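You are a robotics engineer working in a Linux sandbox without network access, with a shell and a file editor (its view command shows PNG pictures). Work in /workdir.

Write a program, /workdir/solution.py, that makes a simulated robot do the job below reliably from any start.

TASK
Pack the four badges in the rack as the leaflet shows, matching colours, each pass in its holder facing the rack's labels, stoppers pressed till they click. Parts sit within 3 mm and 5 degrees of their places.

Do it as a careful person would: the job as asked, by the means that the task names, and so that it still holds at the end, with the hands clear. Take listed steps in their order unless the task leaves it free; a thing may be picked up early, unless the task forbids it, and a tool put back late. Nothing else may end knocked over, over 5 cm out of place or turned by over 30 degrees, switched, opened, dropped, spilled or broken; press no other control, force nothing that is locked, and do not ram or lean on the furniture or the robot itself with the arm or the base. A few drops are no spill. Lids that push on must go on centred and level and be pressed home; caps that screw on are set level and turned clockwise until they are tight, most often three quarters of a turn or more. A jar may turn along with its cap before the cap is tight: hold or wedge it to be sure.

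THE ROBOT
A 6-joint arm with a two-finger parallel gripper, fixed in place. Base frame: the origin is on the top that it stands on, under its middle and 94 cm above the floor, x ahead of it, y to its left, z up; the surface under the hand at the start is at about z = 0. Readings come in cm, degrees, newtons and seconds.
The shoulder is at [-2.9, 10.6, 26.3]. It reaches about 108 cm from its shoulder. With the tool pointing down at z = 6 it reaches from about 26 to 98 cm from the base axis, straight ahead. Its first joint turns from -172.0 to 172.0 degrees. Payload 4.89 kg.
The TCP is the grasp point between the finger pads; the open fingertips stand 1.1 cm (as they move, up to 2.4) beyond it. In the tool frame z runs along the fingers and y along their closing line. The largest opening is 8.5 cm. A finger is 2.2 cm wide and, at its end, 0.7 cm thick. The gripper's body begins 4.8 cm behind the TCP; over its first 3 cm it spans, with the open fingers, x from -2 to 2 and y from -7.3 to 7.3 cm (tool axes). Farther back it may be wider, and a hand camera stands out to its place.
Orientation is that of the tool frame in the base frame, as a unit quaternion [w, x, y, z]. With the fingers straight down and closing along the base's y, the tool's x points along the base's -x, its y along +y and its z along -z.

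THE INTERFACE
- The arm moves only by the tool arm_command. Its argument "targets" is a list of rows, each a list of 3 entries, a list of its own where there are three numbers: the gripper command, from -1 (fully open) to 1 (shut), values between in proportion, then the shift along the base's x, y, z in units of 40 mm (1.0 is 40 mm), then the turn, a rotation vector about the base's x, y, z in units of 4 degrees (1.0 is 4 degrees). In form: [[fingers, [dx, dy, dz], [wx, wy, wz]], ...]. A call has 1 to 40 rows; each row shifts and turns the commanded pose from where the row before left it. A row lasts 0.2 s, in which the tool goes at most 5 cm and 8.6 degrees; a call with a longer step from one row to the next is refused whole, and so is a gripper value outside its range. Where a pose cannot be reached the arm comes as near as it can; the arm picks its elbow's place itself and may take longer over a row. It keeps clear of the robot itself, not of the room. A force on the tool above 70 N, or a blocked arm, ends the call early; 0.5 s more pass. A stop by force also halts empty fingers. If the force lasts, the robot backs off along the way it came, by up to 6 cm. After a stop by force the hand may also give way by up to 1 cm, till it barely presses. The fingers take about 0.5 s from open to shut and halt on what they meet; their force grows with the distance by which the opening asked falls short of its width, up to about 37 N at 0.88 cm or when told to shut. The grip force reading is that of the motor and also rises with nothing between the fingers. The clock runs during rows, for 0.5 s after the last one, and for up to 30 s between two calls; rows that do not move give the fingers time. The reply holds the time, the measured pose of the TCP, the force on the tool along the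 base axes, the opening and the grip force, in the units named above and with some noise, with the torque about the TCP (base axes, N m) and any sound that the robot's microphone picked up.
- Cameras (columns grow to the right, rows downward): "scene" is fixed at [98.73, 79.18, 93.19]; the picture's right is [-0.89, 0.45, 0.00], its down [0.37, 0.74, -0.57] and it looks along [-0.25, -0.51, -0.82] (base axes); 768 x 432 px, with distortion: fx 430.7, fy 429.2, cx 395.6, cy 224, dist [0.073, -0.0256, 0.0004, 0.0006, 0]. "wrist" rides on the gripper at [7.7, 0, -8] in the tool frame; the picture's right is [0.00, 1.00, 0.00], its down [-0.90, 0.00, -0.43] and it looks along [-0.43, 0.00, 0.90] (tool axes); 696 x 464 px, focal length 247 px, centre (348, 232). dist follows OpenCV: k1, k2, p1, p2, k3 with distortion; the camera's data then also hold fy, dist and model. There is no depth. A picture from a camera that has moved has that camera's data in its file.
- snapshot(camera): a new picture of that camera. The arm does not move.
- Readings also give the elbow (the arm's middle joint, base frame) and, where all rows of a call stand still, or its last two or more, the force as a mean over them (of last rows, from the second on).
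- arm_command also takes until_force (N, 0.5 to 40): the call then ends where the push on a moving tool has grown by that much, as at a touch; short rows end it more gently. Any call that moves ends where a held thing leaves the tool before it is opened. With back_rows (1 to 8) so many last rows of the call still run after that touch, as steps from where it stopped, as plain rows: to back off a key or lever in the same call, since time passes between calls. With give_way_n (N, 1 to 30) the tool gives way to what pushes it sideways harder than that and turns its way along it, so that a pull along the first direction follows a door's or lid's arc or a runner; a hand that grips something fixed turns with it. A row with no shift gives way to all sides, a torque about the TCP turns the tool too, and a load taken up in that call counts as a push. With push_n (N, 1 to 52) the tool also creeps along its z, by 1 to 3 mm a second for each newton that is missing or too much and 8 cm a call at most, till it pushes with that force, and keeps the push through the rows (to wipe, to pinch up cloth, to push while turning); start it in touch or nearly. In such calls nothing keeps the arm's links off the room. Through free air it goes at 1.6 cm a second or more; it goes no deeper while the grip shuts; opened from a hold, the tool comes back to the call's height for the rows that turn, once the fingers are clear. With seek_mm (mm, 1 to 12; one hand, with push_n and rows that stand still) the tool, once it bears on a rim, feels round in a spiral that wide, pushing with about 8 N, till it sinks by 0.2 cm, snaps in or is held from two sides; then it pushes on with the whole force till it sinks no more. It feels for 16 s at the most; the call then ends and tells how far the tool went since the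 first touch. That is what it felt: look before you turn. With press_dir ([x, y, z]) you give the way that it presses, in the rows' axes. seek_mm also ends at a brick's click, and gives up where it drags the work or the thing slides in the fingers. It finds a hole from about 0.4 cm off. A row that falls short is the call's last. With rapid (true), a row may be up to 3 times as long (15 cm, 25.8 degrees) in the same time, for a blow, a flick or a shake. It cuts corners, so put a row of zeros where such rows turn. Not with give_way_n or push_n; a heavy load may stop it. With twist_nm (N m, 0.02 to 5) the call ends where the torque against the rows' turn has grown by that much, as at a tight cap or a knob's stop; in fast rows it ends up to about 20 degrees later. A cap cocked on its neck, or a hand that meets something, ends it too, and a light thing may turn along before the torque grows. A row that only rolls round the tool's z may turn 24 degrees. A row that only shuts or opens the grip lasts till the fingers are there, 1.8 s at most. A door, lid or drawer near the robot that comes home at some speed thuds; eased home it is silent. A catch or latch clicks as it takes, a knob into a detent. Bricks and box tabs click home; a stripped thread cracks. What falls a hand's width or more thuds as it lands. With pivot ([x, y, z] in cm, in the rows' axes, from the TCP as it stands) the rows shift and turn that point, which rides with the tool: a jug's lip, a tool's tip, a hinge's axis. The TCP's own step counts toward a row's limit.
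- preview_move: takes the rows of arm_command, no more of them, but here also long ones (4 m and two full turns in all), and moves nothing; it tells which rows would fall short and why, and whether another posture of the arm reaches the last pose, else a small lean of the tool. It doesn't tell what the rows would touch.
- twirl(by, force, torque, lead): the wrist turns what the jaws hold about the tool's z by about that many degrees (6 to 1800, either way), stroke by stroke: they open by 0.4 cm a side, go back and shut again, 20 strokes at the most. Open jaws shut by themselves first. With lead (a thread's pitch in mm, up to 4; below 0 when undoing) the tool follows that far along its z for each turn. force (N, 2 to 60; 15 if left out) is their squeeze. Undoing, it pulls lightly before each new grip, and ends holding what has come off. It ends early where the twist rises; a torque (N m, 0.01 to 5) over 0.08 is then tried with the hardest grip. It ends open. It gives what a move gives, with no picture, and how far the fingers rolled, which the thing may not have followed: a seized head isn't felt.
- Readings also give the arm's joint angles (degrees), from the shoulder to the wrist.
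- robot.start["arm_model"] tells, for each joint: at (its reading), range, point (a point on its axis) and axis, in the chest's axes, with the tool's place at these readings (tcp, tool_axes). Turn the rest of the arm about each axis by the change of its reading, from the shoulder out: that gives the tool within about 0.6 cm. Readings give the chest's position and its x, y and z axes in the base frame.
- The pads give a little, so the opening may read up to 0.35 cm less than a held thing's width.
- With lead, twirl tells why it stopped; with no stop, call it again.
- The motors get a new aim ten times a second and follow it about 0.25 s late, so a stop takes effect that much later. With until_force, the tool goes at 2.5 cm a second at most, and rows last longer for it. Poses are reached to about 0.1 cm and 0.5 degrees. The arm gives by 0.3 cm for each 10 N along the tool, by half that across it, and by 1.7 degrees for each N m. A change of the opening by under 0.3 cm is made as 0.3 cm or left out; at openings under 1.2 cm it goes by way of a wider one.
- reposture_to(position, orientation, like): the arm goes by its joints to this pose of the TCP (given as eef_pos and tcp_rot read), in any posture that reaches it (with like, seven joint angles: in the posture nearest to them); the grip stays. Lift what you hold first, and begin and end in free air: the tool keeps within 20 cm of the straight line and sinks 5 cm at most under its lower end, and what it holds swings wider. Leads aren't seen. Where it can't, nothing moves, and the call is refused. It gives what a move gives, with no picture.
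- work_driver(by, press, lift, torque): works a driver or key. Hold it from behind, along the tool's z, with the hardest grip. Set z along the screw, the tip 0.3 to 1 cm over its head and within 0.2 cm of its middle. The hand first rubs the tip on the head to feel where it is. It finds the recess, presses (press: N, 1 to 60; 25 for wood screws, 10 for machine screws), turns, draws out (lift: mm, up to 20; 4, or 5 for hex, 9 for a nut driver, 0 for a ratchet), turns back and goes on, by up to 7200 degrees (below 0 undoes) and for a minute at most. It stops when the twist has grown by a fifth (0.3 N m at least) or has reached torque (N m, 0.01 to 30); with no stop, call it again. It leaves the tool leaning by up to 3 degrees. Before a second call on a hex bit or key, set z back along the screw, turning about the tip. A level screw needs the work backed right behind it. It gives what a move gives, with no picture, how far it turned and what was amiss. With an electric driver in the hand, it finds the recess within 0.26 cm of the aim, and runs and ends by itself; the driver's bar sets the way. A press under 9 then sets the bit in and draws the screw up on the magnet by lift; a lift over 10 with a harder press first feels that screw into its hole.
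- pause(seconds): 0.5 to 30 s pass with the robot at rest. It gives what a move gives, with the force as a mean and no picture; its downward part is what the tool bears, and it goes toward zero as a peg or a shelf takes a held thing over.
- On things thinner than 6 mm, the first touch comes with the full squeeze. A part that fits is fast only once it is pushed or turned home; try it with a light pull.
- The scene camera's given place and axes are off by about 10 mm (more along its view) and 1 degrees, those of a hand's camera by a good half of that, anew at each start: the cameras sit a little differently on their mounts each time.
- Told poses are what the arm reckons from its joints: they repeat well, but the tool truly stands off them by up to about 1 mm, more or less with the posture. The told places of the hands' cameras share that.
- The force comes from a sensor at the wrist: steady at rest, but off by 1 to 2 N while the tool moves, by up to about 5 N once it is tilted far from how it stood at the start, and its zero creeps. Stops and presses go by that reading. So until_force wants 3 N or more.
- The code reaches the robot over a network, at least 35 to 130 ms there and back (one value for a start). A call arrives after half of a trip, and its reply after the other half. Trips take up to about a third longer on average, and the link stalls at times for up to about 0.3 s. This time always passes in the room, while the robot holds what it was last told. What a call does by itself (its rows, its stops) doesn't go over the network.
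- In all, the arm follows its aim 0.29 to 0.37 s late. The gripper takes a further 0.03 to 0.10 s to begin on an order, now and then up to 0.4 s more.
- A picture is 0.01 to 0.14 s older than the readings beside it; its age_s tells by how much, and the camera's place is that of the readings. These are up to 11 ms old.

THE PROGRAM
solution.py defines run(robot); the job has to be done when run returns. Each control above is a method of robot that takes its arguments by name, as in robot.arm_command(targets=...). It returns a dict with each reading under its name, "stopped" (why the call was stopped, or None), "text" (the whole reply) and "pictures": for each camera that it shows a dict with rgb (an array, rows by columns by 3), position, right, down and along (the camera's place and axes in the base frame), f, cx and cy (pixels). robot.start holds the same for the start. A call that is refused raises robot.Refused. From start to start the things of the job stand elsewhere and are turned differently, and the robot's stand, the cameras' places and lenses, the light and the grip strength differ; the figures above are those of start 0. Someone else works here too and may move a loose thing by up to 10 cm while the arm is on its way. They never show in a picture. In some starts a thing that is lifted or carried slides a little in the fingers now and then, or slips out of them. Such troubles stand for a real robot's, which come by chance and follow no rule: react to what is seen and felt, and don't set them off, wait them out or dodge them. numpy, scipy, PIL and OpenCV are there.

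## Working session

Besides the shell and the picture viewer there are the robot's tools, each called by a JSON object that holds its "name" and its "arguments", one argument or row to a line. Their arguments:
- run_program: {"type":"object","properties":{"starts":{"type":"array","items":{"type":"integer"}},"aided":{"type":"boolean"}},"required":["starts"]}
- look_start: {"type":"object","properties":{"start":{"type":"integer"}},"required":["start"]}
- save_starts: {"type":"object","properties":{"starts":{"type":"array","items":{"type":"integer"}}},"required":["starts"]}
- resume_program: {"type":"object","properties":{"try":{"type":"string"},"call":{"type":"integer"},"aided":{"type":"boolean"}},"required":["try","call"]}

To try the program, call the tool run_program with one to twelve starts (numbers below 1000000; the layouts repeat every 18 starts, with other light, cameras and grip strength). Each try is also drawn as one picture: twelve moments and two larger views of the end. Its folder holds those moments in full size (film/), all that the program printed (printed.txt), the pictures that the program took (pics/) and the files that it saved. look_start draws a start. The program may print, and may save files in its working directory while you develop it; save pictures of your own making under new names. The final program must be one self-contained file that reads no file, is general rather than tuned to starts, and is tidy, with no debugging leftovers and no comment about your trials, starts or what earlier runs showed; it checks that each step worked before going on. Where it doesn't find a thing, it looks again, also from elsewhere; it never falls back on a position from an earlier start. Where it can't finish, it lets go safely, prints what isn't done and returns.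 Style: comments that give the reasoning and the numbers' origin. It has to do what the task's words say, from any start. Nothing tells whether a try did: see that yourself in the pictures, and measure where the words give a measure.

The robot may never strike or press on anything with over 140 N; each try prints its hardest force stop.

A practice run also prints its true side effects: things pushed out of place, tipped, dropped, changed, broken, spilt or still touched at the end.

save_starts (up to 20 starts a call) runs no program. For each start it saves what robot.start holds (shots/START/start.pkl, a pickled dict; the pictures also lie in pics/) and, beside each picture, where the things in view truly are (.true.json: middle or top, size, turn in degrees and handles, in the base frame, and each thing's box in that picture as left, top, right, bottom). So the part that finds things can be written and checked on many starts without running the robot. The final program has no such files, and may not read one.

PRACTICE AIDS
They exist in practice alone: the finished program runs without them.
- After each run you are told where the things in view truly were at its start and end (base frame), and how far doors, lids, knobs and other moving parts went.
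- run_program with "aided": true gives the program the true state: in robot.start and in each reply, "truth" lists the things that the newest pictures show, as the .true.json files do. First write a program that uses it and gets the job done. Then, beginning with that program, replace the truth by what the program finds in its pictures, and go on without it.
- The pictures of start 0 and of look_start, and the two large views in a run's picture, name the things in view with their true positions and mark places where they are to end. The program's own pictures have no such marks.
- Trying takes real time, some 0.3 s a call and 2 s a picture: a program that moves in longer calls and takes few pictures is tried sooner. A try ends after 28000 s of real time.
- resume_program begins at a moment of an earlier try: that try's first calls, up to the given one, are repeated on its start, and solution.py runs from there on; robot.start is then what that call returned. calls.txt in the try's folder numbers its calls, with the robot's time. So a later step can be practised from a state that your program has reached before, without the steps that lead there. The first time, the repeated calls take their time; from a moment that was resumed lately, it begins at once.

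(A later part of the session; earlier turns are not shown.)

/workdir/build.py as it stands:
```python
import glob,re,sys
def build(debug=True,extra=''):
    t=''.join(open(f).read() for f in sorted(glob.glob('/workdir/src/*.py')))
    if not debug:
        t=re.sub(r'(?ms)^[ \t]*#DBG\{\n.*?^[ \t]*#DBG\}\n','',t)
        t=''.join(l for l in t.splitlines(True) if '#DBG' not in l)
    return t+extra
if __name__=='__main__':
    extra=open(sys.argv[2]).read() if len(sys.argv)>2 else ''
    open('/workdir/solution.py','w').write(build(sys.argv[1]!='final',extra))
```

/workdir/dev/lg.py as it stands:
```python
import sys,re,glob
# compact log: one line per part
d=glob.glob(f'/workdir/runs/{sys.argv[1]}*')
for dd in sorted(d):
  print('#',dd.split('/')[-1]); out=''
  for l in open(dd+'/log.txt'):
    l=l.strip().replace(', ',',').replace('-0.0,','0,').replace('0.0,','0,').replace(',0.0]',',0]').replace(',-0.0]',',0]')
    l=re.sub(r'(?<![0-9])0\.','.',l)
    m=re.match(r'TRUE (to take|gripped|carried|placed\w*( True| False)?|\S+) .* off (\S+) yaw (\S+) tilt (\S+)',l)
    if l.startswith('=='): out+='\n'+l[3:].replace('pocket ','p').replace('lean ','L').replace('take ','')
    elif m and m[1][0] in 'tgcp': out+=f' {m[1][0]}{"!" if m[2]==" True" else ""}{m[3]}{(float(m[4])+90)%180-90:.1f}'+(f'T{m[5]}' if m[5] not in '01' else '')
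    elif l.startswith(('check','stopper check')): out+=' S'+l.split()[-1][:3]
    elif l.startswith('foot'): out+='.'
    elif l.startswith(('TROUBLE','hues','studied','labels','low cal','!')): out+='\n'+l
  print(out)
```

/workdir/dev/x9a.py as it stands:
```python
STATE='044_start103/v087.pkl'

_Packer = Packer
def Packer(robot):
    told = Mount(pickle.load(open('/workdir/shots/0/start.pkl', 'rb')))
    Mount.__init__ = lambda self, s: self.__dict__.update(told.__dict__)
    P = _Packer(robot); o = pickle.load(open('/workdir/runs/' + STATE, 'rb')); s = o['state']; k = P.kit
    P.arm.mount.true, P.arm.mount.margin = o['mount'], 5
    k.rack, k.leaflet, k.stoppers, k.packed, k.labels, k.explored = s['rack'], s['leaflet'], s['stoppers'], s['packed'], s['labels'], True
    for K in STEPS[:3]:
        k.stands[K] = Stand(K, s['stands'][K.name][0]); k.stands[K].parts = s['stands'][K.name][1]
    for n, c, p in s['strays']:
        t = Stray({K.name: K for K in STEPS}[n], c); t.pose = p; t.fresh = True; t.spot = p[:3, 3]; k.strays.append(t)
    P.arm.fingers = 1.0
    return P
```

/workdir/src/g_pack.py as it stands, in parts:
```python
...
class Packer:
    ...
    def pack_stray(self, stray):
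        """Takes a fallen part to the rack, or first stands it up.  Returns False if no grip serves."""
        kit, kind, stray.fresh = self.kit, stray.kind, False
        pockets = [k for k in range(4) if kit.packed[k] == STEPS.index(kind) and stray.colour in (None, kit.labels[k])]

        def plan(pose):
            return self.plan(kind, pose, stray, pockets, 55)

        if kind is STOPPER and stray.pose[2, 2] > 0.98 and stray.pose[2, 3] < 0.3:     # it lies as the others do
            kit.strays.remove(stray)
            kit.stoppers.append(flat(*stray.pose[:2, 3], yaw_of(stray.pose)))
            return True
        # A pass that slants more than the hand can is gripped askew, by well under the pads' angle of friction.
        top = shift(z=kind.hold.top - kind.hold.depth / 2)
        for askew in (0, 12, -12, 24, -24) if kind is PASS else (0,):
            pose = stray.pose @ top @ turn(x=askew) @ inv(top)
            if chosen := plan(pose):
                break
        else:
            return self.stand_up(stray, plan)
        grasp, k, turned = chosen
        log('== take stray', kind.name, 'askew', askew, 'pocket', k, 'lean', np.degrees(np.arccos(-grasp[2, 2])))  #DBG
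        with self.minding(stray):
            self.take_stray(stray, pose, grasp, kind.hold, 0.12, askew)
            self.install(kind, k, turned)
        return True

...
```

```bash
cd /workdir && cat dev/x9.py; sed -n 535,560p runs/052_start128/calls.txt; grep -n "lost\|setback\|TROUBLE\|stray\|fallen" runs/052_start128/log.txt | head -40
```

```text
_Packer = Packer
def Packer(robot):
    told = Mount(pickle.load(open('/workdir/shots/0/start.pkl', 'rb')))
    Mount.__init__ = lambda self, s: self.__dict__.update(told.__dict__)
    P = _Packer(robot); o = pickle.load(open('/workdir/runs/' + STATE, 'rb')); s = o['state']; k = P.kit
    P.arm.mount.true, P.arm.mount.margin = o['mount'], 5
    k.rack, k.leaflet, k.stoppers, k.packed, k.labels, k.explored = s['rack'], s['leaflet'], s['stoppers'], s['packed'], s['labels'], True
    for K in STEPS[:3]:
        k.stands[K] = Stand(K, s['stands'][K.name][0]); k.stands[K].parts = s['stands'][K.name][1]
    for n, c, p in s['strays']:
        t = Stray({K.name: K for K in STEPS}[n], c); t.pose = p; t.fresh = True; t.spot = p[:3, 3]; k.strays.append(t)
    P.arm.fingers = 1.0
    return P
535 1255.3 s arm_command
536 1255.3 s snapshot
537 1266.4 s arm_command
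538 1266.4 s snapshot
539 1271.2 s arm_command
540 1271.3 s snapshot
541 1274.2 s arm_command
542 1274.3 s snapshot
543 1277.8 s arm_command
544 1277.9 s snapshot
545 1289.7 s snapshot
546 1291.7 s arm_command
547 1293.4 s arm_command
548 1293.5 s snapshot
526:! lost [69.93, 36.55, 24.81] [('staff pass', [61.9, 37.7, 5.2], 9)]
628:! setback a part slipped out of the fingers
629:look 84 setback [79.57, 31.5, 19.35]
733:! lost [59.75, 40.25, 14.98] [('staff pass', [61.9, 37.6, 5.2], 9)]
755:! setback the grip read 0.24 cm
756:look 99 setback [75.21, 38.67, 27.83]
790:! lost [59.87, 40.37, 14.93] []
813:! setback the grip read 0.24 cm
814:look 110 setback [75.3, 38.8, 27.84]
848:! lost [59.99, 40.53, 14.94] []
871:! setback the grip read 0.24 cm
872:look 121 setback [75.38, 39.0, 27.82]
906:! lost [60.29, 40.74, 14.92] []
929:! setback the grip read 0.24 cm
930:look 132 setback [75.71, 39.15, 27.85]
1196:TROUBLE a pass has fallen where it can't be found or gripped
```

```bash
cd /workdir && cat src/a_base.py src/b_shapes.py
```

```text
"""Packs four badges: sleeves, lanyard bundles, passes and stoppers, in the leaflet's order.

Lengths are in cm and angles in degrees; a pose is a 4 x 4 matrix in the base frame, and the
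table top is z = 0.  Each thing's own frame has x along its width, y towards its front and its
origin in the middle of its foot.
"""
import collections
import contextlib
import functools
import itertools

import cv2
import numpy as np
from scipy import fft
from scipy.spatial.transform import Rotation

UP = np.array([0.0, 0.0, 1.0])


class Trouble(Exception):
    """A step did not work; the text says what was seen or felt."""


class Lost(Trouble):
    """A part has left the fingers, or is not where they went for it."""


class Stuck(Exception):
    """The job can't be finished; the text says why."""


# ---------------------------------------------------------------------------------- poses

def shift(x=0.0, y=0.0, z=0.0):
    pose = np.eye(4)
    pose[:3, 3] = x, y, z
    return pose


def turn(x=0.0, y=0.0, z=0.0):
    """The pose that turns by this rotation vector."""
    pose = np.eye(4)
    pose[:3, :3] = cv2.Rodrigues(np.radians([x, y, z]).astype(float))[0]
    return pose


def flat(x, y, yaw):
    """A thing that stands on the table."""
    return shift(x, y) @ turn(z=yaw)


def inv(pose):
    back = np.eye(4)
    back[:3, :3] = pose[:3, :3].T
    back[:3, 3] = -pose[:3, 3] @ pose[:3, :3]
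    return back


def apply(pose, points):
    return np.asarray(points, float) @ pose[:3, :3].T + pose[:3, 3]


def yaw_of(pose):
    return np.degrees(np.arctan2(pose[1, 0], pose[0, 0]))


def step_between(a, b):
    """The shift and the rotation vector, in base axes, that take pose a to pose b."""
    return b[:3, 3] - a[:3, 3], Rotation.from_matrix(b[:3, :3] @ a[:3, :3].T).as_rotvec(degrees=True)


def gap(a, b):
    """How far two poses are apart: (cm, degrees)."""
    return tuple(np.linalg.norm(part) for part in step_between(a, b))


def between(a, b, t):
    move, spin = step_between(a, b)
    pose = turn(*spin * t) @ a
    pose[:3, 3] = a[:3, 3] + move * t
    return pose


def raised(pose, z):
    return shift(z=z) @ pose


def unit(vectors):
    return vectors / (np.linalg.norm(vectors, axis=-1, keepdims=True) + 1e-12)


def above(tool, distance):
    """The tool drawn back, as steeply up as the plane of its pads allows."""
    return shift(*distance * unit(UP - tool[2, 1] * tool[:3, 1])) @ tool


def pose_of(position, columns):
    pose = shift(*position)
    u, _, v = np.linalg.svd(np.array(columns, float).T)
    pose[:3, :3] = u @ v
    return pose


# Fingers straight down, closing along y; the camera is then on the -x side and looks towards +x.
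DOWN = np.diag([-1.0, 1.0, -1.0, 1.0])
#DBG{
import pickle, time
_LOG = []; _N = [0]; _TRUTH = [None]; _TAG = ['']
def log(*a):
    if isinstance(a[0], str) and a[0] == 'cmd':
        o = a[3]; _CLK[0] = o['clock']
        a = ('  cmd', a[1], a[2] or '', o['clock'], o['eef_pos'], 'F', o['wrist_force'], o['ft_torque'], 'w', o['width'], o['grasp_force'], (o['stopped'] or '').replace('the force on the tool changed by as much as was asked; the commanded pose now lies on the row\'s line, as far along as the tool got', 'touch'), o.get('heard', ''))
    with open('log.txt', 'a') as f:
        print(*[np.round(x, 2).tolist() if isinstance(x, (np.ndarray, np.floating)) else x for x in a], file=f)
_CLK = [0]
def keep(view, shot):
    view.number = _N[0]; _N[0] += 1; _TRUTH[0] = shot.get('truth'); view.truth = _TRUTH[0]
    pic = dict(shot['pictures']['wrist']); pic['rgb'] = cv2.imencode('.png', pic['rgb'])[1]
    pickle.dump(dict(picture=pic, width=view.opening, truth=view.truth, mount=view.mount.true, tag=_TAG[0], state=state()), open('v%03d.pkl' % view.number, 'wb'))
    log('look', view.number, _TAG[0], view.tool[:3, 3])
    return view
_HELD = []; _P = [None]; _LAST = [None]
def in_hand(arm):
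    if _HELD and arm.reply.get('truth'):
        _TRUTH[0] = arm.reply['truth']; pose = arm.pose @ inv(_HELD[1]); T = tparts(_HELD[0]); c = apply(pose, (0, 0, _HELD[2] / 2))
        if T:
            t = min(T, key=lambda t: np.linalg.norm(t[1][:3, 3] - c))[0]; off = apply(inv(pose), t['centre']) - (0, 0, _HELD[2] / 2)
            if _LAST[0] is not None and (np.abs(off - _LAST[0])[[0, 2]].max() > 0.25): log('! hand', _CLK[0], arm.pose[2, 3].round(), off, 'tilt', t['tilt'], t['foot_top_z'], 'w', arm.opening, arm.reply['stopped'] or '', arm.reply.get('heard', ''))
            _LAST[0] = off
    else: _LAST[0] = None
def state():
    if _P[0] is None: return None
    k = _P[0].kit
    return dict(rack=k.rack, leaflet=k.leaflet, stands={K.name: (s.pose, dict(s.parts)) for K, s in k.stands.items()}, stoppers=list(k.stoppers), strays=[(s.kind.name, s.colour, s.pose) for s in k.strays], packed=list(k.packed), labels=k.labels, grasp=_P[0].grasp)
def xyy(T): return np.array([T[0, 3], T[1, 3], yaw_of(T)])
def tparts(kind):
    return [(t, shift(*t['centre'])) for t in _TRUTH[0] or [] if [k for k in ('stand', 'stopper', 'sleeve', 'bundle', 'pass', '') if k in t['name']][0] == kind]
def tcheck(label, kind, pose, height):
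    c = apply(pose, (0, 0, height / 2)); T = tparts(kind)
    if T:
        t = min(T, key=lambda t: np.linalg.norm(t[1][:3, 3] - c))[0]
        log('TRUE', label, t['name'], 'off', apply(inv(pose), t['centre']) - (0, 0, height / 2), 'yaw', round(float((t['yaw'] + 180 - yaw_of(pose) + 180) % 360 - 180), 1), 'tilt', t['tilt'], t['foot_top_z'])
#DBG}

# --------------------------------------------------------------------------------- shapes

def outline(x, y, half_x, half_y, z):
    """The four edges of a level rectangle."""
    corners = [(x + a * half_x, y + b * half_y, z) for a, b in ((-1, -1), (1, -1), (1, 1), (-1, 1))]
    return list(zip(corners, corners[1:] + corners[:1]))


def face_outline(half_x, y, z0, z1):
    """The four edges of an upright rectangle: foot, side, top, side."""
    corners = [(-half_x, y, z0), (half_x, y, z0), (half_x, y, z1), (-half_x, y, z1)]
    return list(zip(corners, corners[1:] + corners[:1]))


def block(x, y, half_x, half_y, z0, z1):
    return (x - half_x, y - half_y, z0), (x + half_x, y + half_y, z1)


def filled(blocks, spacing):
    """Points all through the blocks."""
    return np.array([p for low, high in blocks for p in itertools.product(
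        *(np.linspace(a, b, 1 + int(np.ceil(abs(b - a) / spacing))) for a, b in zip(low, high)))])


def walls(x, y, outer, inner, top):
    """The four walls of a pocket, as blocks."""
    (a, b), (c, d) = outer, inner
    return ([block(x, y + s * (b + d) / 2, a, (b - d) / 2, 0, top) for s in (-1, 1)]
            + [block(x + s * (a + c) / 2, y, (a - c) / 2, b, 0, top) for s in (-1, 1)])


class Shape:
    """The edges that a thing shows, as points with tangents, and the blocks that hide them."""

    def __init__(self, edges, blocks=(), spacing=0.5):
        points, tangents = [], []
        for start, end in np.array(edges, float):
            length = np.linalg.norm(end - start)
            count = max(1, int(length / spacing))
            points += [start + (end - start) * (k + 1) / (count + 1) for k in range(count)]
            tangents += [(end - start) / length] * count
        self.points, self.tangents = np.array(points), np.array(tangents)
        self.blocks = np.array(blocks, float).reshape(-1, 2, 3)


# All sizes below were measured by fitting these outlines to calibrated close-ups of the kit.
POCKET_X = (15.6, 5.2, -5.2, -15.6)     # the rack's pockets, left to right as seen from its labels


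def rack_shape():
    edges, blocks = outline(0, 0, 21.2, 3.2, 1.2), [block(0, 0, 21.2, 3.2, -1, 1.2)]
    for x in POCKET_X:
        edges += outline(x, 0, 4.9, 1.745, 4.0) + outline(x, 0, 4.25, 1.1, 3.75)
        blocks += walls(x, 0, (4.9, 1.745), (4.25, 1.1), 3.75)
    return Shape(edges, blocks)


def leaflet_shape():
    """The board's outline and its long printed lines."""
    lines = [((-21, 0), (21, 0)), ((-21, 30), (21, 30)), ((-21, 0), (-21, 30)), ((21, 0), (21, 30)),
             ((-20, 26.8), (20, 26.8)), ((-20, 13.6), (20, 13.6)), ((-20, 7.35), (-6.4, 7.35)), ((-20, 5.3), (-6.4, 5.3))]
    return Shape([apply(LEAFLET_LEAN, [(x, 0, z) for x, z in line]) for line in lines], spacing=1.0)


def patch(half_x, y, z0, z1):
    """Level rows of points all over an upright rectangle on a thing's face."""
    x, z = np.meshgrid(np.linspace(-half_x, half_x, 12), np.linspace(z0, z1, 12))
    return np.dstack([x, np.full_like(x, y), z])


# How a thing is gripped: the height of its top, how far below that the fingertips go, the
# opening to come with, and the width that the gripper then reads.
Hold = collections.namedtuple("Hold", "top depth opening width")


class Kind:
    """One sort of part: its half width, half thickness and height, and how it is gripped."""

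    def __init__(self, name, size, hold):
        self.name, self.size, self.hold = name, size, Hold(size[2], *hold)
        self.body = block(0, 0, *size[:2], 0, size[2])
        self.opaque = [self.body]       # the blocks that hide what lies behind it


class Slotted(Kind):
    """A sort of part that comes upright in a stand with four slots (all widths are halves)."""

    def __init__(self, name, size, hold, opaque, slot, outer, inner, top):
        super().__init__(name, size, hold)
        self.top = top
        self.opaque = [block(0, 0, *b) for b in opaque]     # these allow for its leaning either way in its slot
        self.base = (slot[0] + outer[0] + 0.25, slot[1] + outer[1] + 0.85)
        self.slots = [(a * slot[0], b * slot[1]) for a in (-1, 1) for b in (-1, 1)]
        edges, blocks = outline(0, 0, *self.base, 1.0), [block(0, 0, *self.base, -1, 1.0)]
        for x, y in self.slots:
            edges += outline(x, y, *outer, top) + outline(x, y, *inner, top)
            blocks += walls(x, y, outer, inner, top)
        self.stand = Shape(edges, blocks)
        # The stand is pulled by an empty slot: by its outer wall if a finger fits in, else by both walls.
        thickness = outer[1] - inner[1] if inner[1] > 1 else 2 * outer[1]
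        self.handle, self.handle_offset = Hold(top, 1.3, thickness + 1.8, thickness), outer[1] - thickness / 2


LEAFLET_LEAN = shift(z=0.62) @ turn(x=30.35)
RACK, LEAFLET = rack_shape(), leaflet_shape()
SLEEVE = Slotted("sleeve", (4.2, 1.05, 11.6), (2.6, 4.5, 2.1), [],
                 slot=(5.3, 3.8), outer=(4.8, 1.65), inner=(4.3, 1.15), top=2.8)
BUNDLE = Slotted("bundle", (3.7, 0.65, 10.4), (1.9, 2.5, 0.16), [(3.8, 0.8, 0, 5.8), (3.6, 0.45, 0, 10.5)],
                 slot=(4.8, 4.2), outer=(4.1, 0.8), inner=(3.57, 0.28), top=2.8)
PASS = Slotted("pass", (2.7, 0.04, 8.56), (1.8, 2.5, 0.08), [(2.8, 0.15, 0, 4), (2.8, 0.35, 4, 8.6)],
               slot=(3.8, 3.0), outer=(3.3, 0.57), inner=(2.85, 0.12), top=3.2)
# A stopper is held by its head alone: fingertips lower than that would land on the sleeve's rim.
STOPPER = Kind("stopper", (4.2, 1.05, 1.7), (0.95, 4.0, 2.1))
STOPPER_HEAD = Shape(outline(0, 0, 4.2, 1.05, 1.7) + outline(0, 0, 4.2, 1.05, 0.6),
                     [block(0, 0, 4.2, 1.05, 0.6, 1.7)], 0.3)
STOPPER_RESTS = (0, 62, -62, 90, -90, 180)      # its rolls at rest: on the plug, on plug and head, on a side, on its top
SLEEVE_ENDS = Shape(outline(0, 0, 4.2, 1.05, 11.6) + outline(0, 0, 4.2, 1.05, 0.1), spacing=0.3)    # rim and floor
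STEPS = [SLEEVE, BUNDLE, PASS, STOPPER]
# What shows of a part that has fallen: a sleeve's floor, rim and side seams; a holder's plate and
# the lanyard wound round it; a pass's outline; a stopper's head and the narrower plug under it.
FALLEN = {SLEEVE: Shape([edge for z in (0, 11.25, 11.6) for edge in outline(0, 0, 4.2, 1.05, z)]
                        + face_outline(4.2, 0, 0.5, 11.1)[1::2] + face_outline(3.95, 0, 0.5, 11.1)[1::2]),
          BUNDLE: Shape(face_outline(3.5, -0.1, 0, 10.4)
                        + face_outline(3.6, 0.6, 2.8, 5.7) + face_outline(3.6, -0.6, 2.8, 5.7),
                        [block(0, -0.1, 3.5, 0.08, 0, 10.4), block(0, 0, 3.6, 0.6, 2.8, 5.7)]),
          PASS: Shape(face_outline(2.7, 0, 0, 8.56)),
          STOPPER: Shape(outline(0, 0, 4.2, 1.05, 1.7) + outline(0, 0, 4.2, 1.05, 0.6) + outline(0, 0, 3.97, 0.81, 0),
                         [block(0, 0, 4.2, 1.05, 0.6, 1.7), block(0, 0, 3.97, 0.81, 0, 0.6)], 0.3)}
# A lying part can only be gripped across its width, with the fingertips just off the table.
# That would buckle a pass.
ACROSS = {SLEEVE: Hold(1.05, 1.55, 8.5, 8.4), BUNDLE: Hold(0.65, 1.2, 8.5, 7.0), STOPPER: Hold(1.7, 1.4, 8.5, 8.4)}
RIM = 12.8                              # the top of a sleeve in the rack


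def rolled(angle):
    """A stopper turned about its long middle line."""
    return shift(z=0.85) @ turn(x=angle) @ shift(z=-0.85)


def lowest(kind, pose):
    return apply(pose, FALLEN[kind].points)[:, 2].min()


def laid(place, angle):
    """A stopper that touches the table at a place, rolled by an angle."""
    return raised(place @ rolled(angle), -lowest(STOPPER, rolled(angle)))
```

```bash
cd /workdir && sed -i 's/for askew in (0, 12, -12, 24, -24) if kind is PASS else (0,):/for askew in (0, 10, -10, 20, -20, 30, -30) if kind is PASS else (0,):/' src/g_pack.py && (echo "STATE='052_start128/v165.pkl'"; cat dev/x9.py) > dev/x9a.py; python build.py dbg dev/x9a.py; grep -n "^look 16[3-9]" runs/052_start128/log.txt; tail -12 runs/052_start128/log.txt | cut -c1-220
```

```text
1187:look 163 track pass [52.71, 23.81, 16.72]
1190:look 164 track pass [71.86, 29.65, 16.76]
1197:look 165 trouble [71.85, 29.64, 16.76]
1203:look 166 end [75.46, 36.59, 32.54]
! tracked 0 0 [0,0,0] z [-0.6, -0.68, 0.43]
TRUE tracked staff pass off [-0.16, -0.02, -0.02] yaw 1.5 tilt 65 [1.0, 4.7]
! picks 0
TROUBLE a pass has fallen where it can't be found or gripped
look 165 trouble [71.85, 29.64, 16.76]
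! truth [('staff pass', [58.3, 36.6, 2.8], 65)]
  cmd 6  1291.7 [71.83, 29.7, 30.01] F [0.3, 0.3, -0.6] [-0.05, 0.06, 0.02] w 0.0 24.8  
      lag [0.02, -0.0, 0.01] [0.0, 0.0, 0.0]
  cmd 5  1293.4 [75.44, 36.6, 32.52] F [0.1, -0.4, -0.2] [0.03, 0.01, 0.01] w 0.0 24.2  
      lag [-0.07, 0.01, -0.01] [-0.03, 0.11, 0.21]
look 166 end [75.46, 36.59, 32.54]
cpu 262.235150713
```

{"name": "resume_program", "arguments": {
  "try": "052_start128",
  "call": 545,
  "aided": true
}}

```text
start 128: the program ran to its end; ended at 1496 s after 96 calls; force stops 0; side effects: none; picture: runs/054_start128/film.png
truly, at the start (base frame, cm): clear badge sleeve middle [103.5, 6.9, 6.8], turned 115.0 degrees; orange lanyard bundle middle [52.4, 59.1, 6.2], turned 155.0 degrees; visitor pass middle [59.7, 40.2, 5.3], turned 135.0 degrees; clear badge sleeve middle [99.1, 16.5, 6.8], turned 115.0 degrees; black lanyard bundle middle [56.0, 66.7, 6.2], turned 155.0 degrees; staff pass middle [55.5, 35.9, 5.3], turned 135.0 degrees; clear badge sleeve middle [96.7, 3.7, 6.8], turned 115.0 degrees; blue lanyard bundle middle [43.7, 63.3, 6.2], turned 155.0 degrees; contractor pass middle [65.1, 34.9, 5.3], turned 135.0 degrees; clear badge sleeve middle [92.2, 13.3, 6.8], turned 115.0 degrees; green lanyard bundle middle [47.4, 70.8, 6.2], turned 155.0 degrees; press pass middle [61.1, 30.7, 5.3], turned 135.0 degrees; sleeve stopper middle [73.4, 12.1, 0.9], turned -94.0 degrees; sleeve stopper middle [79.2, 2.3, 0.9], turned 41.0 degrees; sleeve stopper middle [68.9, 25.9, 0.9], turned -173.0 degrees; sleeve stopper middle [60.9, 17.9, 0.9], turned -20.0 degrees
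truly, at the end (base frame, cm): clear badge sleeve middle [63.3, 50.0, 7.0], turned 135.0 degrees; orange lanyard bundle middle [85.3, 27.9, 6.7], turned 135.0 degrees; visitor pass middle [85.3, 27.9, 6.2], turned 135.0 degrees; clear badge sleeve middle [70.7, 42.6, 7.0], turned 135.0 degrees; black lanyard bundle middle [77.9, 35.5, 6.7], turned 135.0 degrees; clear badge sleeve middle [78.1, 35.3, 7.0], turned 135.0 degrees; blue lanyard bundle middle [70.8, 42.6, 6.7], turned 135.0 degrees; clear badge sleeve middle [85.4, 27.9, 7.0], turned 135.0 degrees; green lanyard bundle middle [63.3, 50.1, 6.7], turned 135.0 degrees; sleeve stopper middle [85.4, 27.9, 13.1], turned -45.0 degrees; sleeve stopper middle [70.7, 42.6, 13.1], turned 135.0 degrees; sleeve stopper middle [78.1, 35.3, 13.1], turned 135.0 degrees; sleeve stopper middle [63.3, 50.0, 13.1], turned -45.0 degrees; badge packing rack middle [74.3, 39.0, 2.0], turned 135.0 degrees; pass stand middle [58.9, 36.5, 1.6], turned 140.0 degrees
All four badges are packed.
```

```bash
cd /workdir && python dev/lg.py 054 | head -60 | cut -c1-230
```

```text
# 054_start128

stray pass askew -30 p1 L50.0 g[-.17,.03,.15]0.4T34 c[-.12,-.01,.16]-0.2 S.81............ p[-.18,.11,.02]0.2
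stopper [73.49,12.15,86.2] p0 L.0 S.86 t[-.06,.02,.05]-0.2 g[-.06,.01,.05]-0.2 c[-.04,0,-.01]0.0 S.68.. p![-.04,-.04,.05]0.0
stopper [68.95,25.91,6.63] p1 L.0 S1.0 t[-.01,-.03,.05]0.2 g[-.01,-.03,.05]0.2 c[.03,-.05,.06]-0.2 S.75.. p![.07,.01,.05]-0.1
stopper [79.3,2.39,41.44] p2 L.0 S1.0 t[0,.03,.05]-0.4 g[-.07,-.04,.05]-0.5 c[-.06,.03,-.01]-0.2 S.68.. p![-.08,.07,.05]-0.1
stopper [60.96,17.97,159.77] p3 L.0 S.96 t[.01,.06,.05]0.1 g[.01,.03,.05]0.0 c[-.04,.04,.04]-0.1 S.77.. p![-.01,.07,.05]-0.2
```

View /workdir/runs/054_start128/film.png

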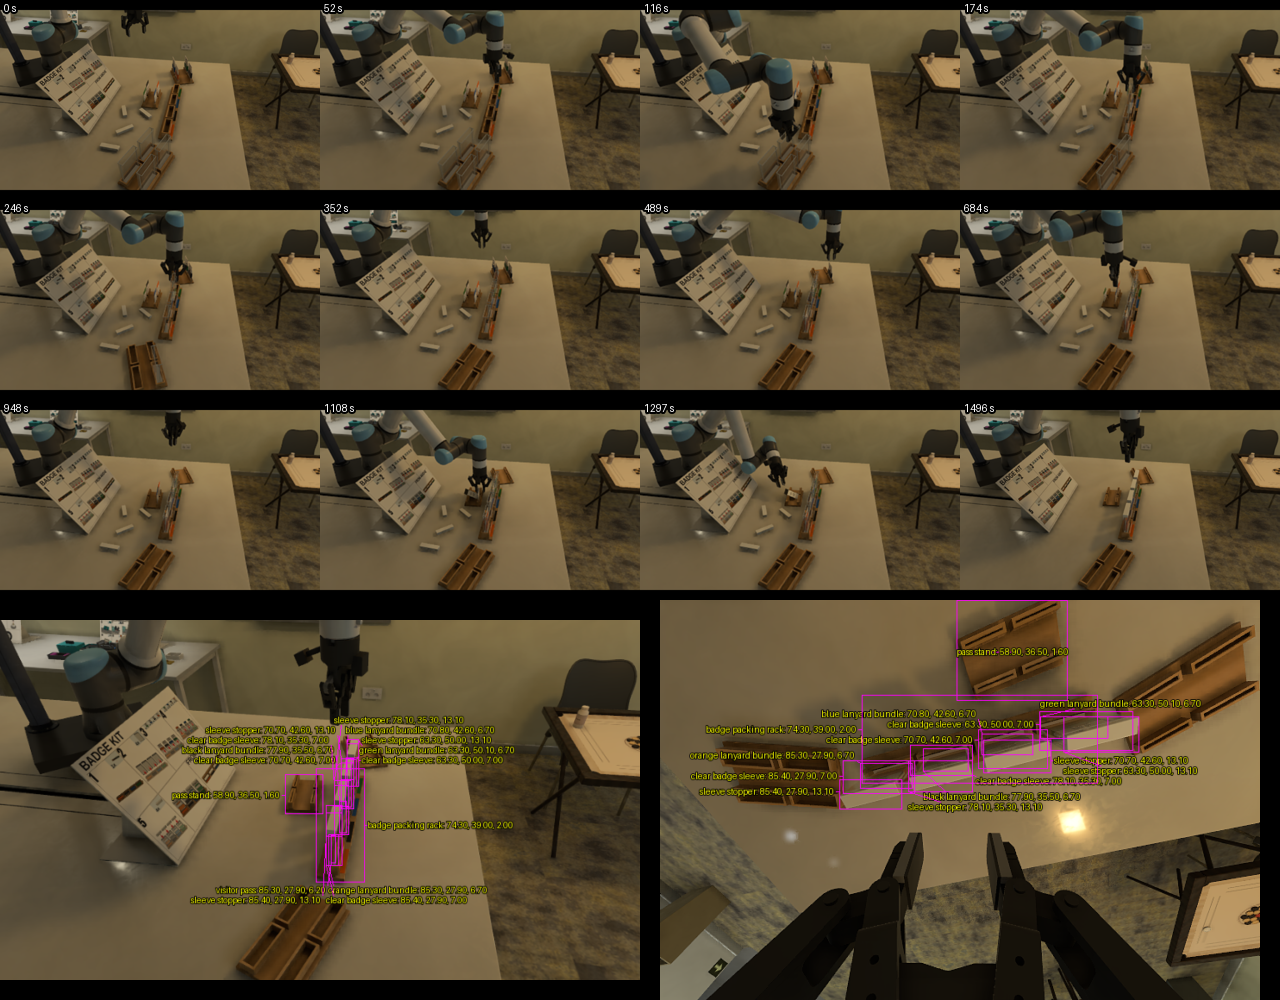

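```bash
cd /workdir && python build.py final && cp solution.py /tmp/final.py && wc -l solution.py && awk 'length>120{print FILENAME":"FNR": "length}' solution.py | wc -l; awk 'length>120{print FNR": "$0}' solution.py; python - <<'E'
import ast,re,collections
src=open('/tmp/final.py').read(); t=ast.parse(src)
names=collections.Counter(re.findall(r'[A-Za-z_]\w*',src))
defs=set()
for n in ast.walk(t):
    if isinstance(n,(ast.FunctionDef,ast.ClassDef)): defs.add(n.name)
    if isinstance(n,ast.Name) and isinstance(n.ctx,ast.Store): defs.add(n.id)
    if isinstance(n,ast.Attribute) and isinstance(n.ctx,ast.Store): defs.add(n.attr)
    if isinstance(n,ast.arg): defs.add(n.arg)
print('once:',[d for d in defs if names[d]<2])
# unused locals
for f in ast.walk(t):
    if isinstance(f,ast.FunctionDef):
        st={n.id for n in ast.walk(f) if isinstance(n,ast.Name) and isinstance(n.ctx,ast.Store)}|{a.arg for a in f.args.args}
        ld={n.id for n in ast.walk(f) if isinstance(n,ast.Name) and isinstance(n.ctx,ast.Load)}
        u=st-ld-{'_','self'}
        if u: print(f.name,u)
import builtins
glob={n.id for n in ast.walk(t) if isinstance(n,ast.Name) and isinstance(n.ctx,ast.Store)}|defs|{'collections','contextlib','functools','itertools','cv2','np','fft','Rotation','trouble','error'}|set(dir(builtins))
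print('undefined',{n.id for n in ast.walk(t) if isinstance(n,ast.Name)}-glob)
E
```

```text
2204 solution.py
9
167:              ((-20, 26.8), (20, 26.8)), ((-20, 13.6), (20, 13.6)), ((-20, 7.35), (-6.4, 7.35)), ((-20, 5.3), (-6.4, 5.3))]
222: STOPPER_RESTS = (0, 62, -62, 90, -90, 180)      # its rolls at rest: on the plug, on plug and head, on a side, on its top
975:         rests = (distance > -0.15).mean() * (room.distance(apply(fit.pose, core)) > -0.15).mean() * (distance.min() < 0.6)
1219:                 things[kind, slot] = stand.part(slot), kind.opaque if sight else [block(0, 0, half_x, half_y + 0.4, 0, height)]
1385:         beside = [(apply(self.rack, (0, -32 * side, 0)), 22, yaw_of(self.rack) + 90 - 90 * side + np.arange(-27, 28, 1.5))
1549:         merit, pose = best([] if expected is None else [expected @ turn(x=a) for a in range(-27, 28, 9)], stray.spot, 28)
1572: CARRY = 26.5                            # a part's top over its pocket: the tallest clears the sleeves, the camera sees the rack
1885:             return places if stray.kind is SLEEVE else [laid(place, a) for a in (0, 12, -12, 25, -25) for place in places]
2012:         return min(gaps) > min(1.0, gaps[0] - 0.1) and self.kit.on_table(apply(goal, corners_of(*block(0, 0, 7, 6, 0, 0))))
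once: ['run']
undefined {'refusal'}
```

```bash
cd /workdir && python build.py dbg && cd dev && (time (NOISE=0.25 python sim.py 0 1 2 3 4 5 6 7 8 > /tmp/s1.txt 2>&1 & NOISE=0.25 python sim.py 9 10 11 12 13 14 15 16 17 > /tmp/s2.txt 2>&1; wait)); cut -c1-200 /tmp/s1.txt /tmp/s2.txt | head -80
```

```text
All four badges are packed.
0|2657|h15.3 l6.1 T0|3s
All four badges are packed.
1|2750|h16.9 l2.6 T2|4s|study B 1|slide B [-1,-6,-45] [5,-4] L0|slide B [-3,5,45] [5,-4] L0
All four badges are packed.
2|2702|h4.3 l2.0 T0|3s|study S 1|slide S [-2,-6,-0] [5,-5] L0|slide S [2,6,-0] [5,-5] L0
All four badges are packed.
3|2981|h1.3 l-0.3 T14|5s|drag stopper [84,-67,1] L40|drag stopper [84,-66,1] L40|drag stopper [83,-66,1] L40|drag stopper [83,-66,1] L40|drag stopper [83,-66,1] L40|drag stopper [82,-65,1] L40|fetch s
All four badges are packed.
4|2679|h44.6 l12.1 T1|3s
All four badges are packed.
5|2827|h18.7 l0.7 T14|9s|rolls 4 35 4 17|study B 1|slide B [1,-2,-60] [5,-4] L15|slide B [-2,0,60] [7,-4] L5
All four badges are packed.
6|2653|h7.0 l3.8 T0|3s
All four badges are packed.
7|2858|h14.2 l0.7 T10|4s|slide S [-1,-2,15] [-5,-5] L0|slide S [1,2,-15] [-5,-5] L0|fetch stopper [98,43,-130] to [77,26,-40] [3,-0,165] L25
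All four badges are packed.
8|2653|h15.1 l4.5 T0|3s
All four badges are packed.
9|2788|h3.5 l0.5 T3|6s|study B 1|slide B [-3,-14,-30] [5,-4] L15|slide B [-4,13,30] [5,-4] L15
All four badges are packed.
10|2626|h3.9 l4.9 T1|3s
All four badges are packed.
11|2682|h15.4 l6.3 T1|3s
All four badges are packed.
12|2631|h7.9 l8.3 T1|3s
All four badges are packed.
13|2752|h18.6 l1.2 T19|4s|study B 1|slide B [5,-4,-30] [6,-4] L0|slide B [-6,1,30] [6,-4] L0
All four badges are packed.
14|2710|h4.5 l0.5 T23|3s|fetch stopper [102,20,-12] to [67,22,123] [-3,-1,30] L35
All four badges are packed.
15|2664|h3.2 l4.5 T0|3s
All four badges are packed.
16|2706|h14.6 l6.0 T1|3s|study B 1|slide B [4,-5,0] [5,-4] L0|slide B [-4,5,-0] [5,-4] L0
All four badges are packed.
17|2796|h15.7 l2.1 T0|3s|study B 1|slide B [0,-2,-30] [-5,-4] L0|slide B [-1,1,30] [-5,-4] L0
real	0m35.760s
user	1m5.604s
sys	0m0.092s
```

```bash
cd /workdir && cat src/d_reach.py src/dd_fallen.py
```

```text
# ------------------------------------------------------------------------------- reaching

# The arm's build, read off robot.start["arm_model"]: where its first two axes cross, its
# links' lengths and the ranges of its six joints, each less a few degrees.  Turned farther
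# right than the first range allows, the arm would be caught behind the robot's own mast.
SHOULDER = np.array([6.0, 0.0, 26.3])
UPPER_ARM, FOREARM, WRIST_SIDE, WRIST_OUT, HAND = 42.5, 39.2, 13.4, 10.0, 24.2
JOINT_RANGES = np.array([(-118, 168), (-93, 110), (8, 162), (-64, 271), (15, 165), (-174, 174)])


def reach_of(pose):
    return np.linalg.norm(pose[:3, 3] - SHOULDER)


def azimuth_of(pose):
    return np.degrees(np.arctan2(pose[1, 3], pose[0, 3] - SHOULDER[0]))


def in_range(joints, spare=0):
    return ((joints - spare > JOINT_RANGES[:, 0]) & (joints + spare < JOINT_RANGES[:, 1])).all()


def cross(a, b):
    return np.array([a[1] * b[2] - a[2] * b[1], a[2] * b[0] - a[0] * b[2], a[0] * b[1] - a[1] * b[0]])


def forward(joints):
    """The tool's pose at these joint angles, and the links as (from, to, radius)."""
    base, shoulder, elbow, pitch, swing, roll = np.radians(joints)
    out = np.array([np.cos(base), np.sin(base), 0])
    side = cross(UP, out)
    bend = SHOULDER + UPPER_ARM * (out * np.sin(shoulder) + UP * np.cos(shoulder))
    wrist = bend + FOREARM * (out * np.sin(shoulder + elbow) + UP * np.cos(shoulder + elbow))
    link = out * np.cos(shoulder + elbow - pitch) - UP * np.sin(shoulder + elbow - pitch)
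    z = side * np.cos(swing) + cross(side, link) * np.sin(swing)
    x = -link * np.cos(roll) + cross(link, z) * np.sin(roll)
    knuckle = wrist + WRIST_SIDE * side + WRIST_OUT * link
    tool = shift(*knuckle + HAND * z)
    tool[:3, :3] = np.c_[x, cross(z, x), z]
    # The radii are those at which the arm reports a touch; at the upper arm's end that is wider than it looks.
    return tool, [(SHOULDER + 13.8 * side, bend + 13.8 * side, 4.5), (bend + 9 * side, bend + 15 * side, 8.5),
                  (bend + 2 * side, bend + 9 * side, 5.8), (bend, wrist, 3.9),
                  (wrist - 1.3 * side, wrist + WRIST_SIDE * side, 4.0),
                  (knuckle - 12 * link, knuckle, 4.0), (knuckle - 2 * z, knuckle + 13.5 * z, 4.0)]


def inverse(tool):
    """The joint angles for a tool pose, elbow up as at the start; None if it is out of reach."""
    x, z = tool[:3, 0], tool[:3, 2]
    knuckle = tool[:3, 3] - HAND * z - SHOULDER
    radius = np.hypot(*knuckle[:2])
    if radius < WRIST_SIDE + 3:
        return None
    base = np.arctan2(knuckle[1], knuckle[0]) - np.arcsin(WRIST_SIDE / radius)
    out = np.array([np.cos(base), np.sin(base), 0])
    side = cross(UP, out)
    link = cross(z, side) / max(np.linalg.norm(cross(z, side)), 1e-9)
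    a, b = (knuckle - WRIST_OUT * link) @ out, (knuckle - WRIST_OUT * link)[2]
    elbow = np.arccos(np.clip((a * a + b * b - UPPER_ARM ** 2 - FOREARM ** 2) / (2 * UPPER_ARM * FOREARM), -1, 1))
    shoulder = np.arctan2(a, b) - np.arctan2(FOREARM * np.sin(elbow), UPPER_ARM + FOREARM * np.cos(elbow))
    joints = np.degrees([base, shoulder, elbow, shoulder + elbow - np.arctan2(-link[2], link @ out),
                         np.arccos(z @ side), np.arctan2(x @ cross(link, z), -x @ link)])
    return joints if in_range(joints) else None


@functools.lru_cache(maxsize=None)
def hand_balls(opening):
    """The gripper and its camera as balls (x, y, z, radius) in the tool frame."""
    points = filled(hand_blocks(opening), 2.2)
    radius = np.where(points[:, 2] > -2.5, 0.0, 0.4)    # nothing to spare at the fingertips
    return np.vstack([np.c_[points, radius], [8.5, 0, -9.5, 3.8], [5.0, 0, -11.0, 3.5]])


# The robot's own plate and the mast on it, measured in pictures, and the table.
FIXTURES = [(np.eye(4), [block(0, -4, 15.5, 19, 0, 10.3), block(-9, -16, 5, 5, 0, 120),
                         block(0, 0, 300, 300, -9, 0)])]


class Room:
    """What the arm has to keep clear of, as (pose, blocks)."""

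    def __init__(self, things):
        things = [(inv(pose), b) for pose, blocks in [*FIXTURES, *things] for b in blocks]
        self.turns = np.array([back[:3, :3].T for back, _ in things])
        self.middles = np.array([np.mean(b, 0) - back[:3, 3] for back, b in things])[:, None]
        self.halves = np.array([np.subtract(b[1], b[0]) / 2 for _, b in things])[:, None]

    def distance(self, points):
        """How far each point is from the nearest thing; below 0 inside it."""
        outside = np.abs(points @ self.turns - self.middles) - self.halves
        return (np.linalg.norm(np.maximum(outside, 0), axis=2) + np.minimum(outside.max(2), 0)).min(0)

    def clearance(self, joints, opening, load=()):
        """The least distance from the arm, and from the points of its load, to anything."""
        tool, links = forward(joints)
        hand = np.vstack([hand_balls(opening), np.c_[np.reshape(load, (-1, 3)), np.zeros(len(load))]])
        points, radii = [apply(tool, hand[:, :3])], [hand[:, 3]]
        column = np.linalg.norm(points[0] - points[0].clip([*SHOULDER[:2], 0], SHOULDER), axis=1) - 8
        for a, b, radius in links:
            points.append(np.linspace(a, b, 2 + int(np.linalg.norm(b - a) / 2.5)))
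            radii.append(np.full(len(points[-1]), radius))
        return min((self.distance(np.vstack(points)) - np.concatenate(radii)).min(), (column - radii[0]).min())

    def swings(self, bases, spare=0.3):
        """Whether the shoulder's housing stays clear while the first joint turns through these angles.

        It sticks out 22 cm to the arm's left, at the height of the leaflet's top.
        """
        angles = np.radians(np.linspace(min(bases), max(bases), 2 + int(np.ptp(bases) / 3)) + 90)
        return self.distance(SHOULDER + 15.8 * np.c_[np.cos(angles), np.sin(angles), 0 * angles]).min() > 6 + spare

    def admits(self, tools, opening, spare=0.3):
        """Whether the arm reaches all these tool poses, touching nothing, with travel left for corrections."""
        joints = [inverse(tool) for tool in tools]
        return (all(q is not None and in_range(q, np.array([4, 4, 9, 4, 10, 4])) for q in joints)
                and np.ptp(joints, axis=0)[5] < 150 and all(self.clearance(q, opening) > spare for q in joints)
                and self.swings([q[0] for q in joints]))


def grasps(hold, most):
    """Tool poses, in the thing's frame, for a grip on its top edge; the upright ones first.

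    A grip on the faces leaves the hand free to lean in their plane, which adds up to 14 cm of reach.
    """
    for lean in sorted(range(-most, most + 1, 5), key=abs):
        corner = 1.1 * abs(np.sin(np.radians(lean)))    # a leaning fingertip's corner goes lower
        for flip in (0, 180):
            yield (shift(z=hold.top - hold.depth + corner) @ turn(y=lean) @ turn(z=flip) @ DOWN
                   @ shift(z=-finger_tip(hold.width)))


def pokes(point, lean):
    """Tool poses that put the shut fingertips down on a point, with the hand leaning every way."""
    tips = corners_of(*block(0, 0, 1.1, 0.7, finger_tip(0), finger_tip(0)))
    for bearing, roll in itertools.product(range(0, 360 if lean else 1, 45), range(0, 360, 30)):
        tool = turn(z=bearing) @ turn(y=lean) @ turn(z=roll) @ DOWN
        corners = apply(tool, tips)
        yield shift(*point - corners[corners[:, 2] < corners[:, 2].min() + 0.05].mean(0)) @ tool


def grasps_by_ends():
    """(tool pose in a stopper's frame, hold) across its length, from all round; the deepest first.

    Held so, it rolls over as the hand leans, and the fingers need no room beside it.
    """
    hold = ACROSS[STOPPER]
    return [(rolled(angle) @ shift(z=0.85 - depth) @ turn(z=flip) @ DOWN @ shift(z=-finger_tip(hold.width)), hold)
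            for depth in (0.5, 0.1, -0.3) for angle in range(0, 360, 10) for flip in (-90, 90)]


def grasps_fallen(kind):
    """(tool pose in the part's frame, hold) for a fallen part, the handiest first: on its faces from
    a side edge, or across its width from a face.  The hand leans from the part's top by 40 degrees or more."""
    leans = sorted(range(40, 141, 10), key=lambda lean: abs(lean - 58))
    ways = [(kind.hold, 90, kind.size[0] - kind.hold.depth)]
    if kind in ACROSS:
        ways.append((ACROSS[kind], 0, ACROSS[kind].top - ACROSS[kind].depth))
    for (hold, bearing, tips), share, lean in itertools.product(ways, (0.74, 0.9, 0.42, 0.16), leans):
        corner = 1.1 * abs(np.cos(np.radians(lean)))
        for side, flip in itertools.product((0, 180), repeat=2):
            yield (turn(z=bearing + side) @ shift(0, tips + corner, share * kind.size[2]) @ turn(x=-lean)
                   @ turn(z=90 + flip) @ DOWN @ shift(z=-finger_tip(hold.width))), hold

# ------------------------------------------------------------------- seeing a fallen part

def on_edges(views, points, tangents):
    """How well each point, of rows of them, lies on an edge along its tangent in all views: up to 1."""
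    total = count = 0
    for view in views:
        uv = view.project(points)
        way = unit(view.project(points + 0.1 * tangents) - uv) @ (1, -1j)
        total = total - (sample(view.edges, uv) @ (1, 1j) * way ** 2).real
        count = count + sample(view.free, uv)
    return total / np.maximum(count, 2.5)       # two views can agree by chance


def slid_sleeve(view, pose):
    """The pose of a held sleeve if the view shows that it has slid from the given one, else None.

    The camera looks into its mouth and sees both rim and floor; the flat parts it sees only edge-on.
    """
    grip = shift(z=10)
    poses = np.array([pose @ shift(x, 0, z) @ grip @ turn(y=tilt) @ inv(grip) for x, z, tilt in itertools.product(
        np.arange(-1, 1.1, 0.1), np.arange(-2, 0.9, 0.2), np.arange(-14, 14.1, 0.7))])
    turns, across = poses[:, :3, :3].swapaxes(1, 2), np.abs(SLEEVE_ENDS.tangents[:, 1]) > 0.7
    scores = on_edges([view], SLEEVE_ENDS.points[across] @ turns + poses[:, None, :3, 3],
                      SLEEVE_ENDS.tangents[across] @ turns).mean(1)
    fit = max((Fit([view], SLEEVE_ENDS, guess, (0.3, 0.05, 0.3, 0.5, 2, 0.5), (2, 2))
               for guess in [pose, *poses[np.argsort(-scores)[:10]]]), key=lambda fit: fit.support)
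    # The fit is good to 0.25 cm sideways, 0.5 cm in height and 1.5 degrees.  A sleeve that has
    # only sunk by less than 1 cm goes in as it is, and it can't move out of the pads' plane.
    move, spin = step_between(np.eye(4), inv(pose) @ fit.pose)
    log('in hand', move, spin, round(fit.support, 2))  #DBG
    if fit.support > 0.8 and (abs(move[0]) > 0.4 or abs(move[2]) > 1 or abs(spin[1]) > 2):
        return pose @ shift(move[0], 0, move[2]) @ turn(y=spin[1])
    return None


def straight_edges(view, things):
    """The rays to both ends of each straight edge in a view, less the edges of the known things."""
    grey = np.uint8(np.clip(view.image.mean(2) * 15, 0, 255))
    lines = cv2.createLineSegmentDetector(quant=0.7).detect(grey)[0].reshape(-1, 2, 2)
    lines = lines[(np.linalg.norm(lines[:, 0] - lines[:, 1], axis=1) > 12) & sample(view.free, lines).all(1)]
    rays = np.dstack([(lines - view.centre) / view.f, np.ones((len(lines), 2))]) @ view.camera[:3, :3].T
    eye = view.camera[:3, 3]
    for pose, blocks in things:
        normal = unit(np.cross(rays[:, 0], rays[:, 1]))
        known = ~view.in_sight(eye + 150 * rays.mean(1), [(pose, np.add(blocks, [[-0.5], [0.5]]))])
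        known &= np.abs(normal @ pose[:3, :3]).min(1) < 0.04
        if len(blocks) > 4:             # the rack and the stands are modelled edge for edge
            corners = unit(apply(pose, [corners_of(*b) for b in blocks]) - eye)
            known &= ((np.abs(corners @ normal.T) < 0.008).sum(1) > 1).any(0)
        rays = rays[~known]
    return rays


def distinct(rows, scores, room, spare, count):
    """Indices of the best rows of points that lie mostly clear of the known things, and apart."""
    kept = []
    for k in np.argsort(-scores):
        if (len(kept) < count and (room.distance(rows[k]) > spare).mean() > 0.6
                and all(np.linalg.norm((rows[k] - rows[other]).mean(0)) > 0.6 for other in kept)):
            kept.append(k)
    return kept


def loose_edges(views, things, centre, radius):
    """The ends, in space, of edges that many views agree on and that belong to no known thing."""
    found = [np.zeros((0, 2, 3))]
    seen = [(view.camera[:3, 3], straight_edges(view, things)) for view in views]
    for (eye, rays), (other_eye, others) in itertools.permutations(seen, 2):
        # Each edge in one view is cut with the plane of each edge in the other.
        normal = unit(np.cross(others[:, 0], others[:, 1]))
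        slant = np.einsum("aek,bk->abe", rays, normal) + 1e-12
        ends = eye + rays[:, None] * ((normal @ (other_eye - eye))[:, None] / slant)[..., None]
        middle, length = ends.mean(2), np.linalg.norm(ends[:, :, 0] - ends[:, :, 1], axis=2)
        overlap = np.einsum("abek,bk->abe", np.cross(others, (middle - other_eye)[:, :, None]), normal) * (1, -1) > 0
        sound = overlap & (np.abs(slant) > 0.1) & (ends[..., 2] > 0) & (ends[..., 2] < 15)
        found.append(ends[sound.all(2) & (length > 2.5) & (length < 12.5)
                          & (np.linalg.norm(middle - centre, axis=2) < radius)])
    ends = np.concatenate(found)[:30000]        # the most rows that OpenCV samples at once
    if not len(ends):
        return ends
    rows, way = np.linspace(ends[:, 0], ends[:, 1], 12, axis=1)[:, 1:-1], ends[:, 1:] - ends[:, :1]
    scores = on_edges(views, rows, unit(way)).mean(1) * np.linalg.norm(way, axis=(1, 2)) ** 0.25
    return ends[distinct(rows, scores, Room(things), 0.1, 40)]


def guess_fallen(views, kind, things, centre, radius):
    """Likely poses of a part: it is laid against each loose edge and swung round it."""
    half_x, half_y, height = (3.5, 0, BUNDLE.size[2]) if kind is BUNDLE else kind.size
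    end = upended(kind) if kind is STOPPER else np.eye(4)       # a stopper is as wide as that only at its top
    swings = np.array([turn(x=angle) @ corner @ end for angle in range(0, 360, 8)
                       for corner in (shift(half_x, half_y), shift(half_x, -half_y), turn(y=90) @ shift(half_x))])
    edges = loose_edges(views, things, centre, radius)
    poses = np.reshape([pose_of(a, [b - a, np.cross(UP, b - a), np.cross(b - a, np.cross(UP, b - a))]) @ swings
                        for a, b in [*edges, *edges[:, ::-1]]], (-1, 4, 4))
    if not len(poses):
        return []
    shape = Shape(face_outline(half_x, 0, 0, height)) if kind is BUNDLE else FALLEN[kind]
    turns, along = poses[:, :3, :3].swapaxes(1, 2), np.abs(shape.tangents[::2, 0]) > 0.7
    rows = shape.points[::2] @ turns + poses[:, None, :3, 3]
    hits = on_edges(views, rows, shape.tangents[::2] @ turns)
    resting = np.abs(rows[..., 2].min(1) - 2) < 2.5     # on the table, a stand or the rack's walls
    scores = (hits[:, along].mean(1) + hits[:, ~along].mean(1)) * resting
    return [pose @ way for pose in poses[distinct(rows, scores, Room(things), -0.2, 25)]
            for way in (np.eye(4), upended(kind))]


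def upended(kind):
    return shift(z=kind.size[2]) @ turn(y=180)


def resting_stopper(views, pose, hiders):
    """A stopper's edges are faint and alike, so a free fit may have it rolled the wrong way.  This
    gives the way of resting on the table that fits best, unless the free fit is clearly better."""
    level, shape = flat(*apply(pose, (0, 0, 0.85))[:2], yaw_of(pose)), FALLEN[STOPPER]
    fits = [Fit(views, shape, laid(level, angle), (0.3, 0.3, 0.3, 0, 3, 3), (4, 3, 2, 2), hiders)
            for angle in STOPPER_RESTS]
    best = max(fits, key=lambda fit: fit.support * (abs(lowest(STOPPER, fit.pose)) < 0.25))
    return best.pose if best.support > 0.85 * Fit(views, shape, pose, hiders=hiders).support else pose


def fit_fallen(views, kind, guesses, room, hiders, likeness):
    """(merit, pose) of the best fit in all six freedoms.  A fit loses merit for what is hidden
    of it, for reaching into other things or hanging in the air, and by likeness(pose), 0 to 1."""
    shape, middle = FALLEN[kind], shift(z=kind.size[2] / 2)
    core = patch(kind.size[0] - 0.5, 0, 0.5, kind.size[2] - 0.5)[::3, ::3].reshape(-1, 3)

    def judged(guess):
        fit = Fit(views, shape, guess, (1, 1, 1, 10, 10, 10), (4, 3, 2, 2), hiders)
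        shown = sum(len(match.points) for match in fit.matches) / len(views) / len(shape.points)
        distance = room.distance(apply(fit.pose, shape.points))
        rests = (distance > -0.15).mean() * (room.distance(apply(fit.pose, core)) > -0.15).mean() * (distance.min() < 0.6)
        return fit.support * np.sqrt(shown) * rests * likeness(fit.pose), fit.pose

    fits = [judged(guess) for guess in guesses]
    # Edges side by side trap a fit, so the best ones start again from a little way off.
    for nudges in np.random.default_rng(0).normal(0, (0.25,) * 3 + (4,) * 3, (2, 5, 6)):
        fits += [judged(pose @ middle @ shift(*nudge[:3]) @ turn(*nudge[3:]) @ inv(middle))
                 for _, pose in sorted(fits, key=lambda fit: -fit[0])[:4] for nudge in nudges]
    return max(fits, key=lambda fit: fit[0], default=(0, None))
```

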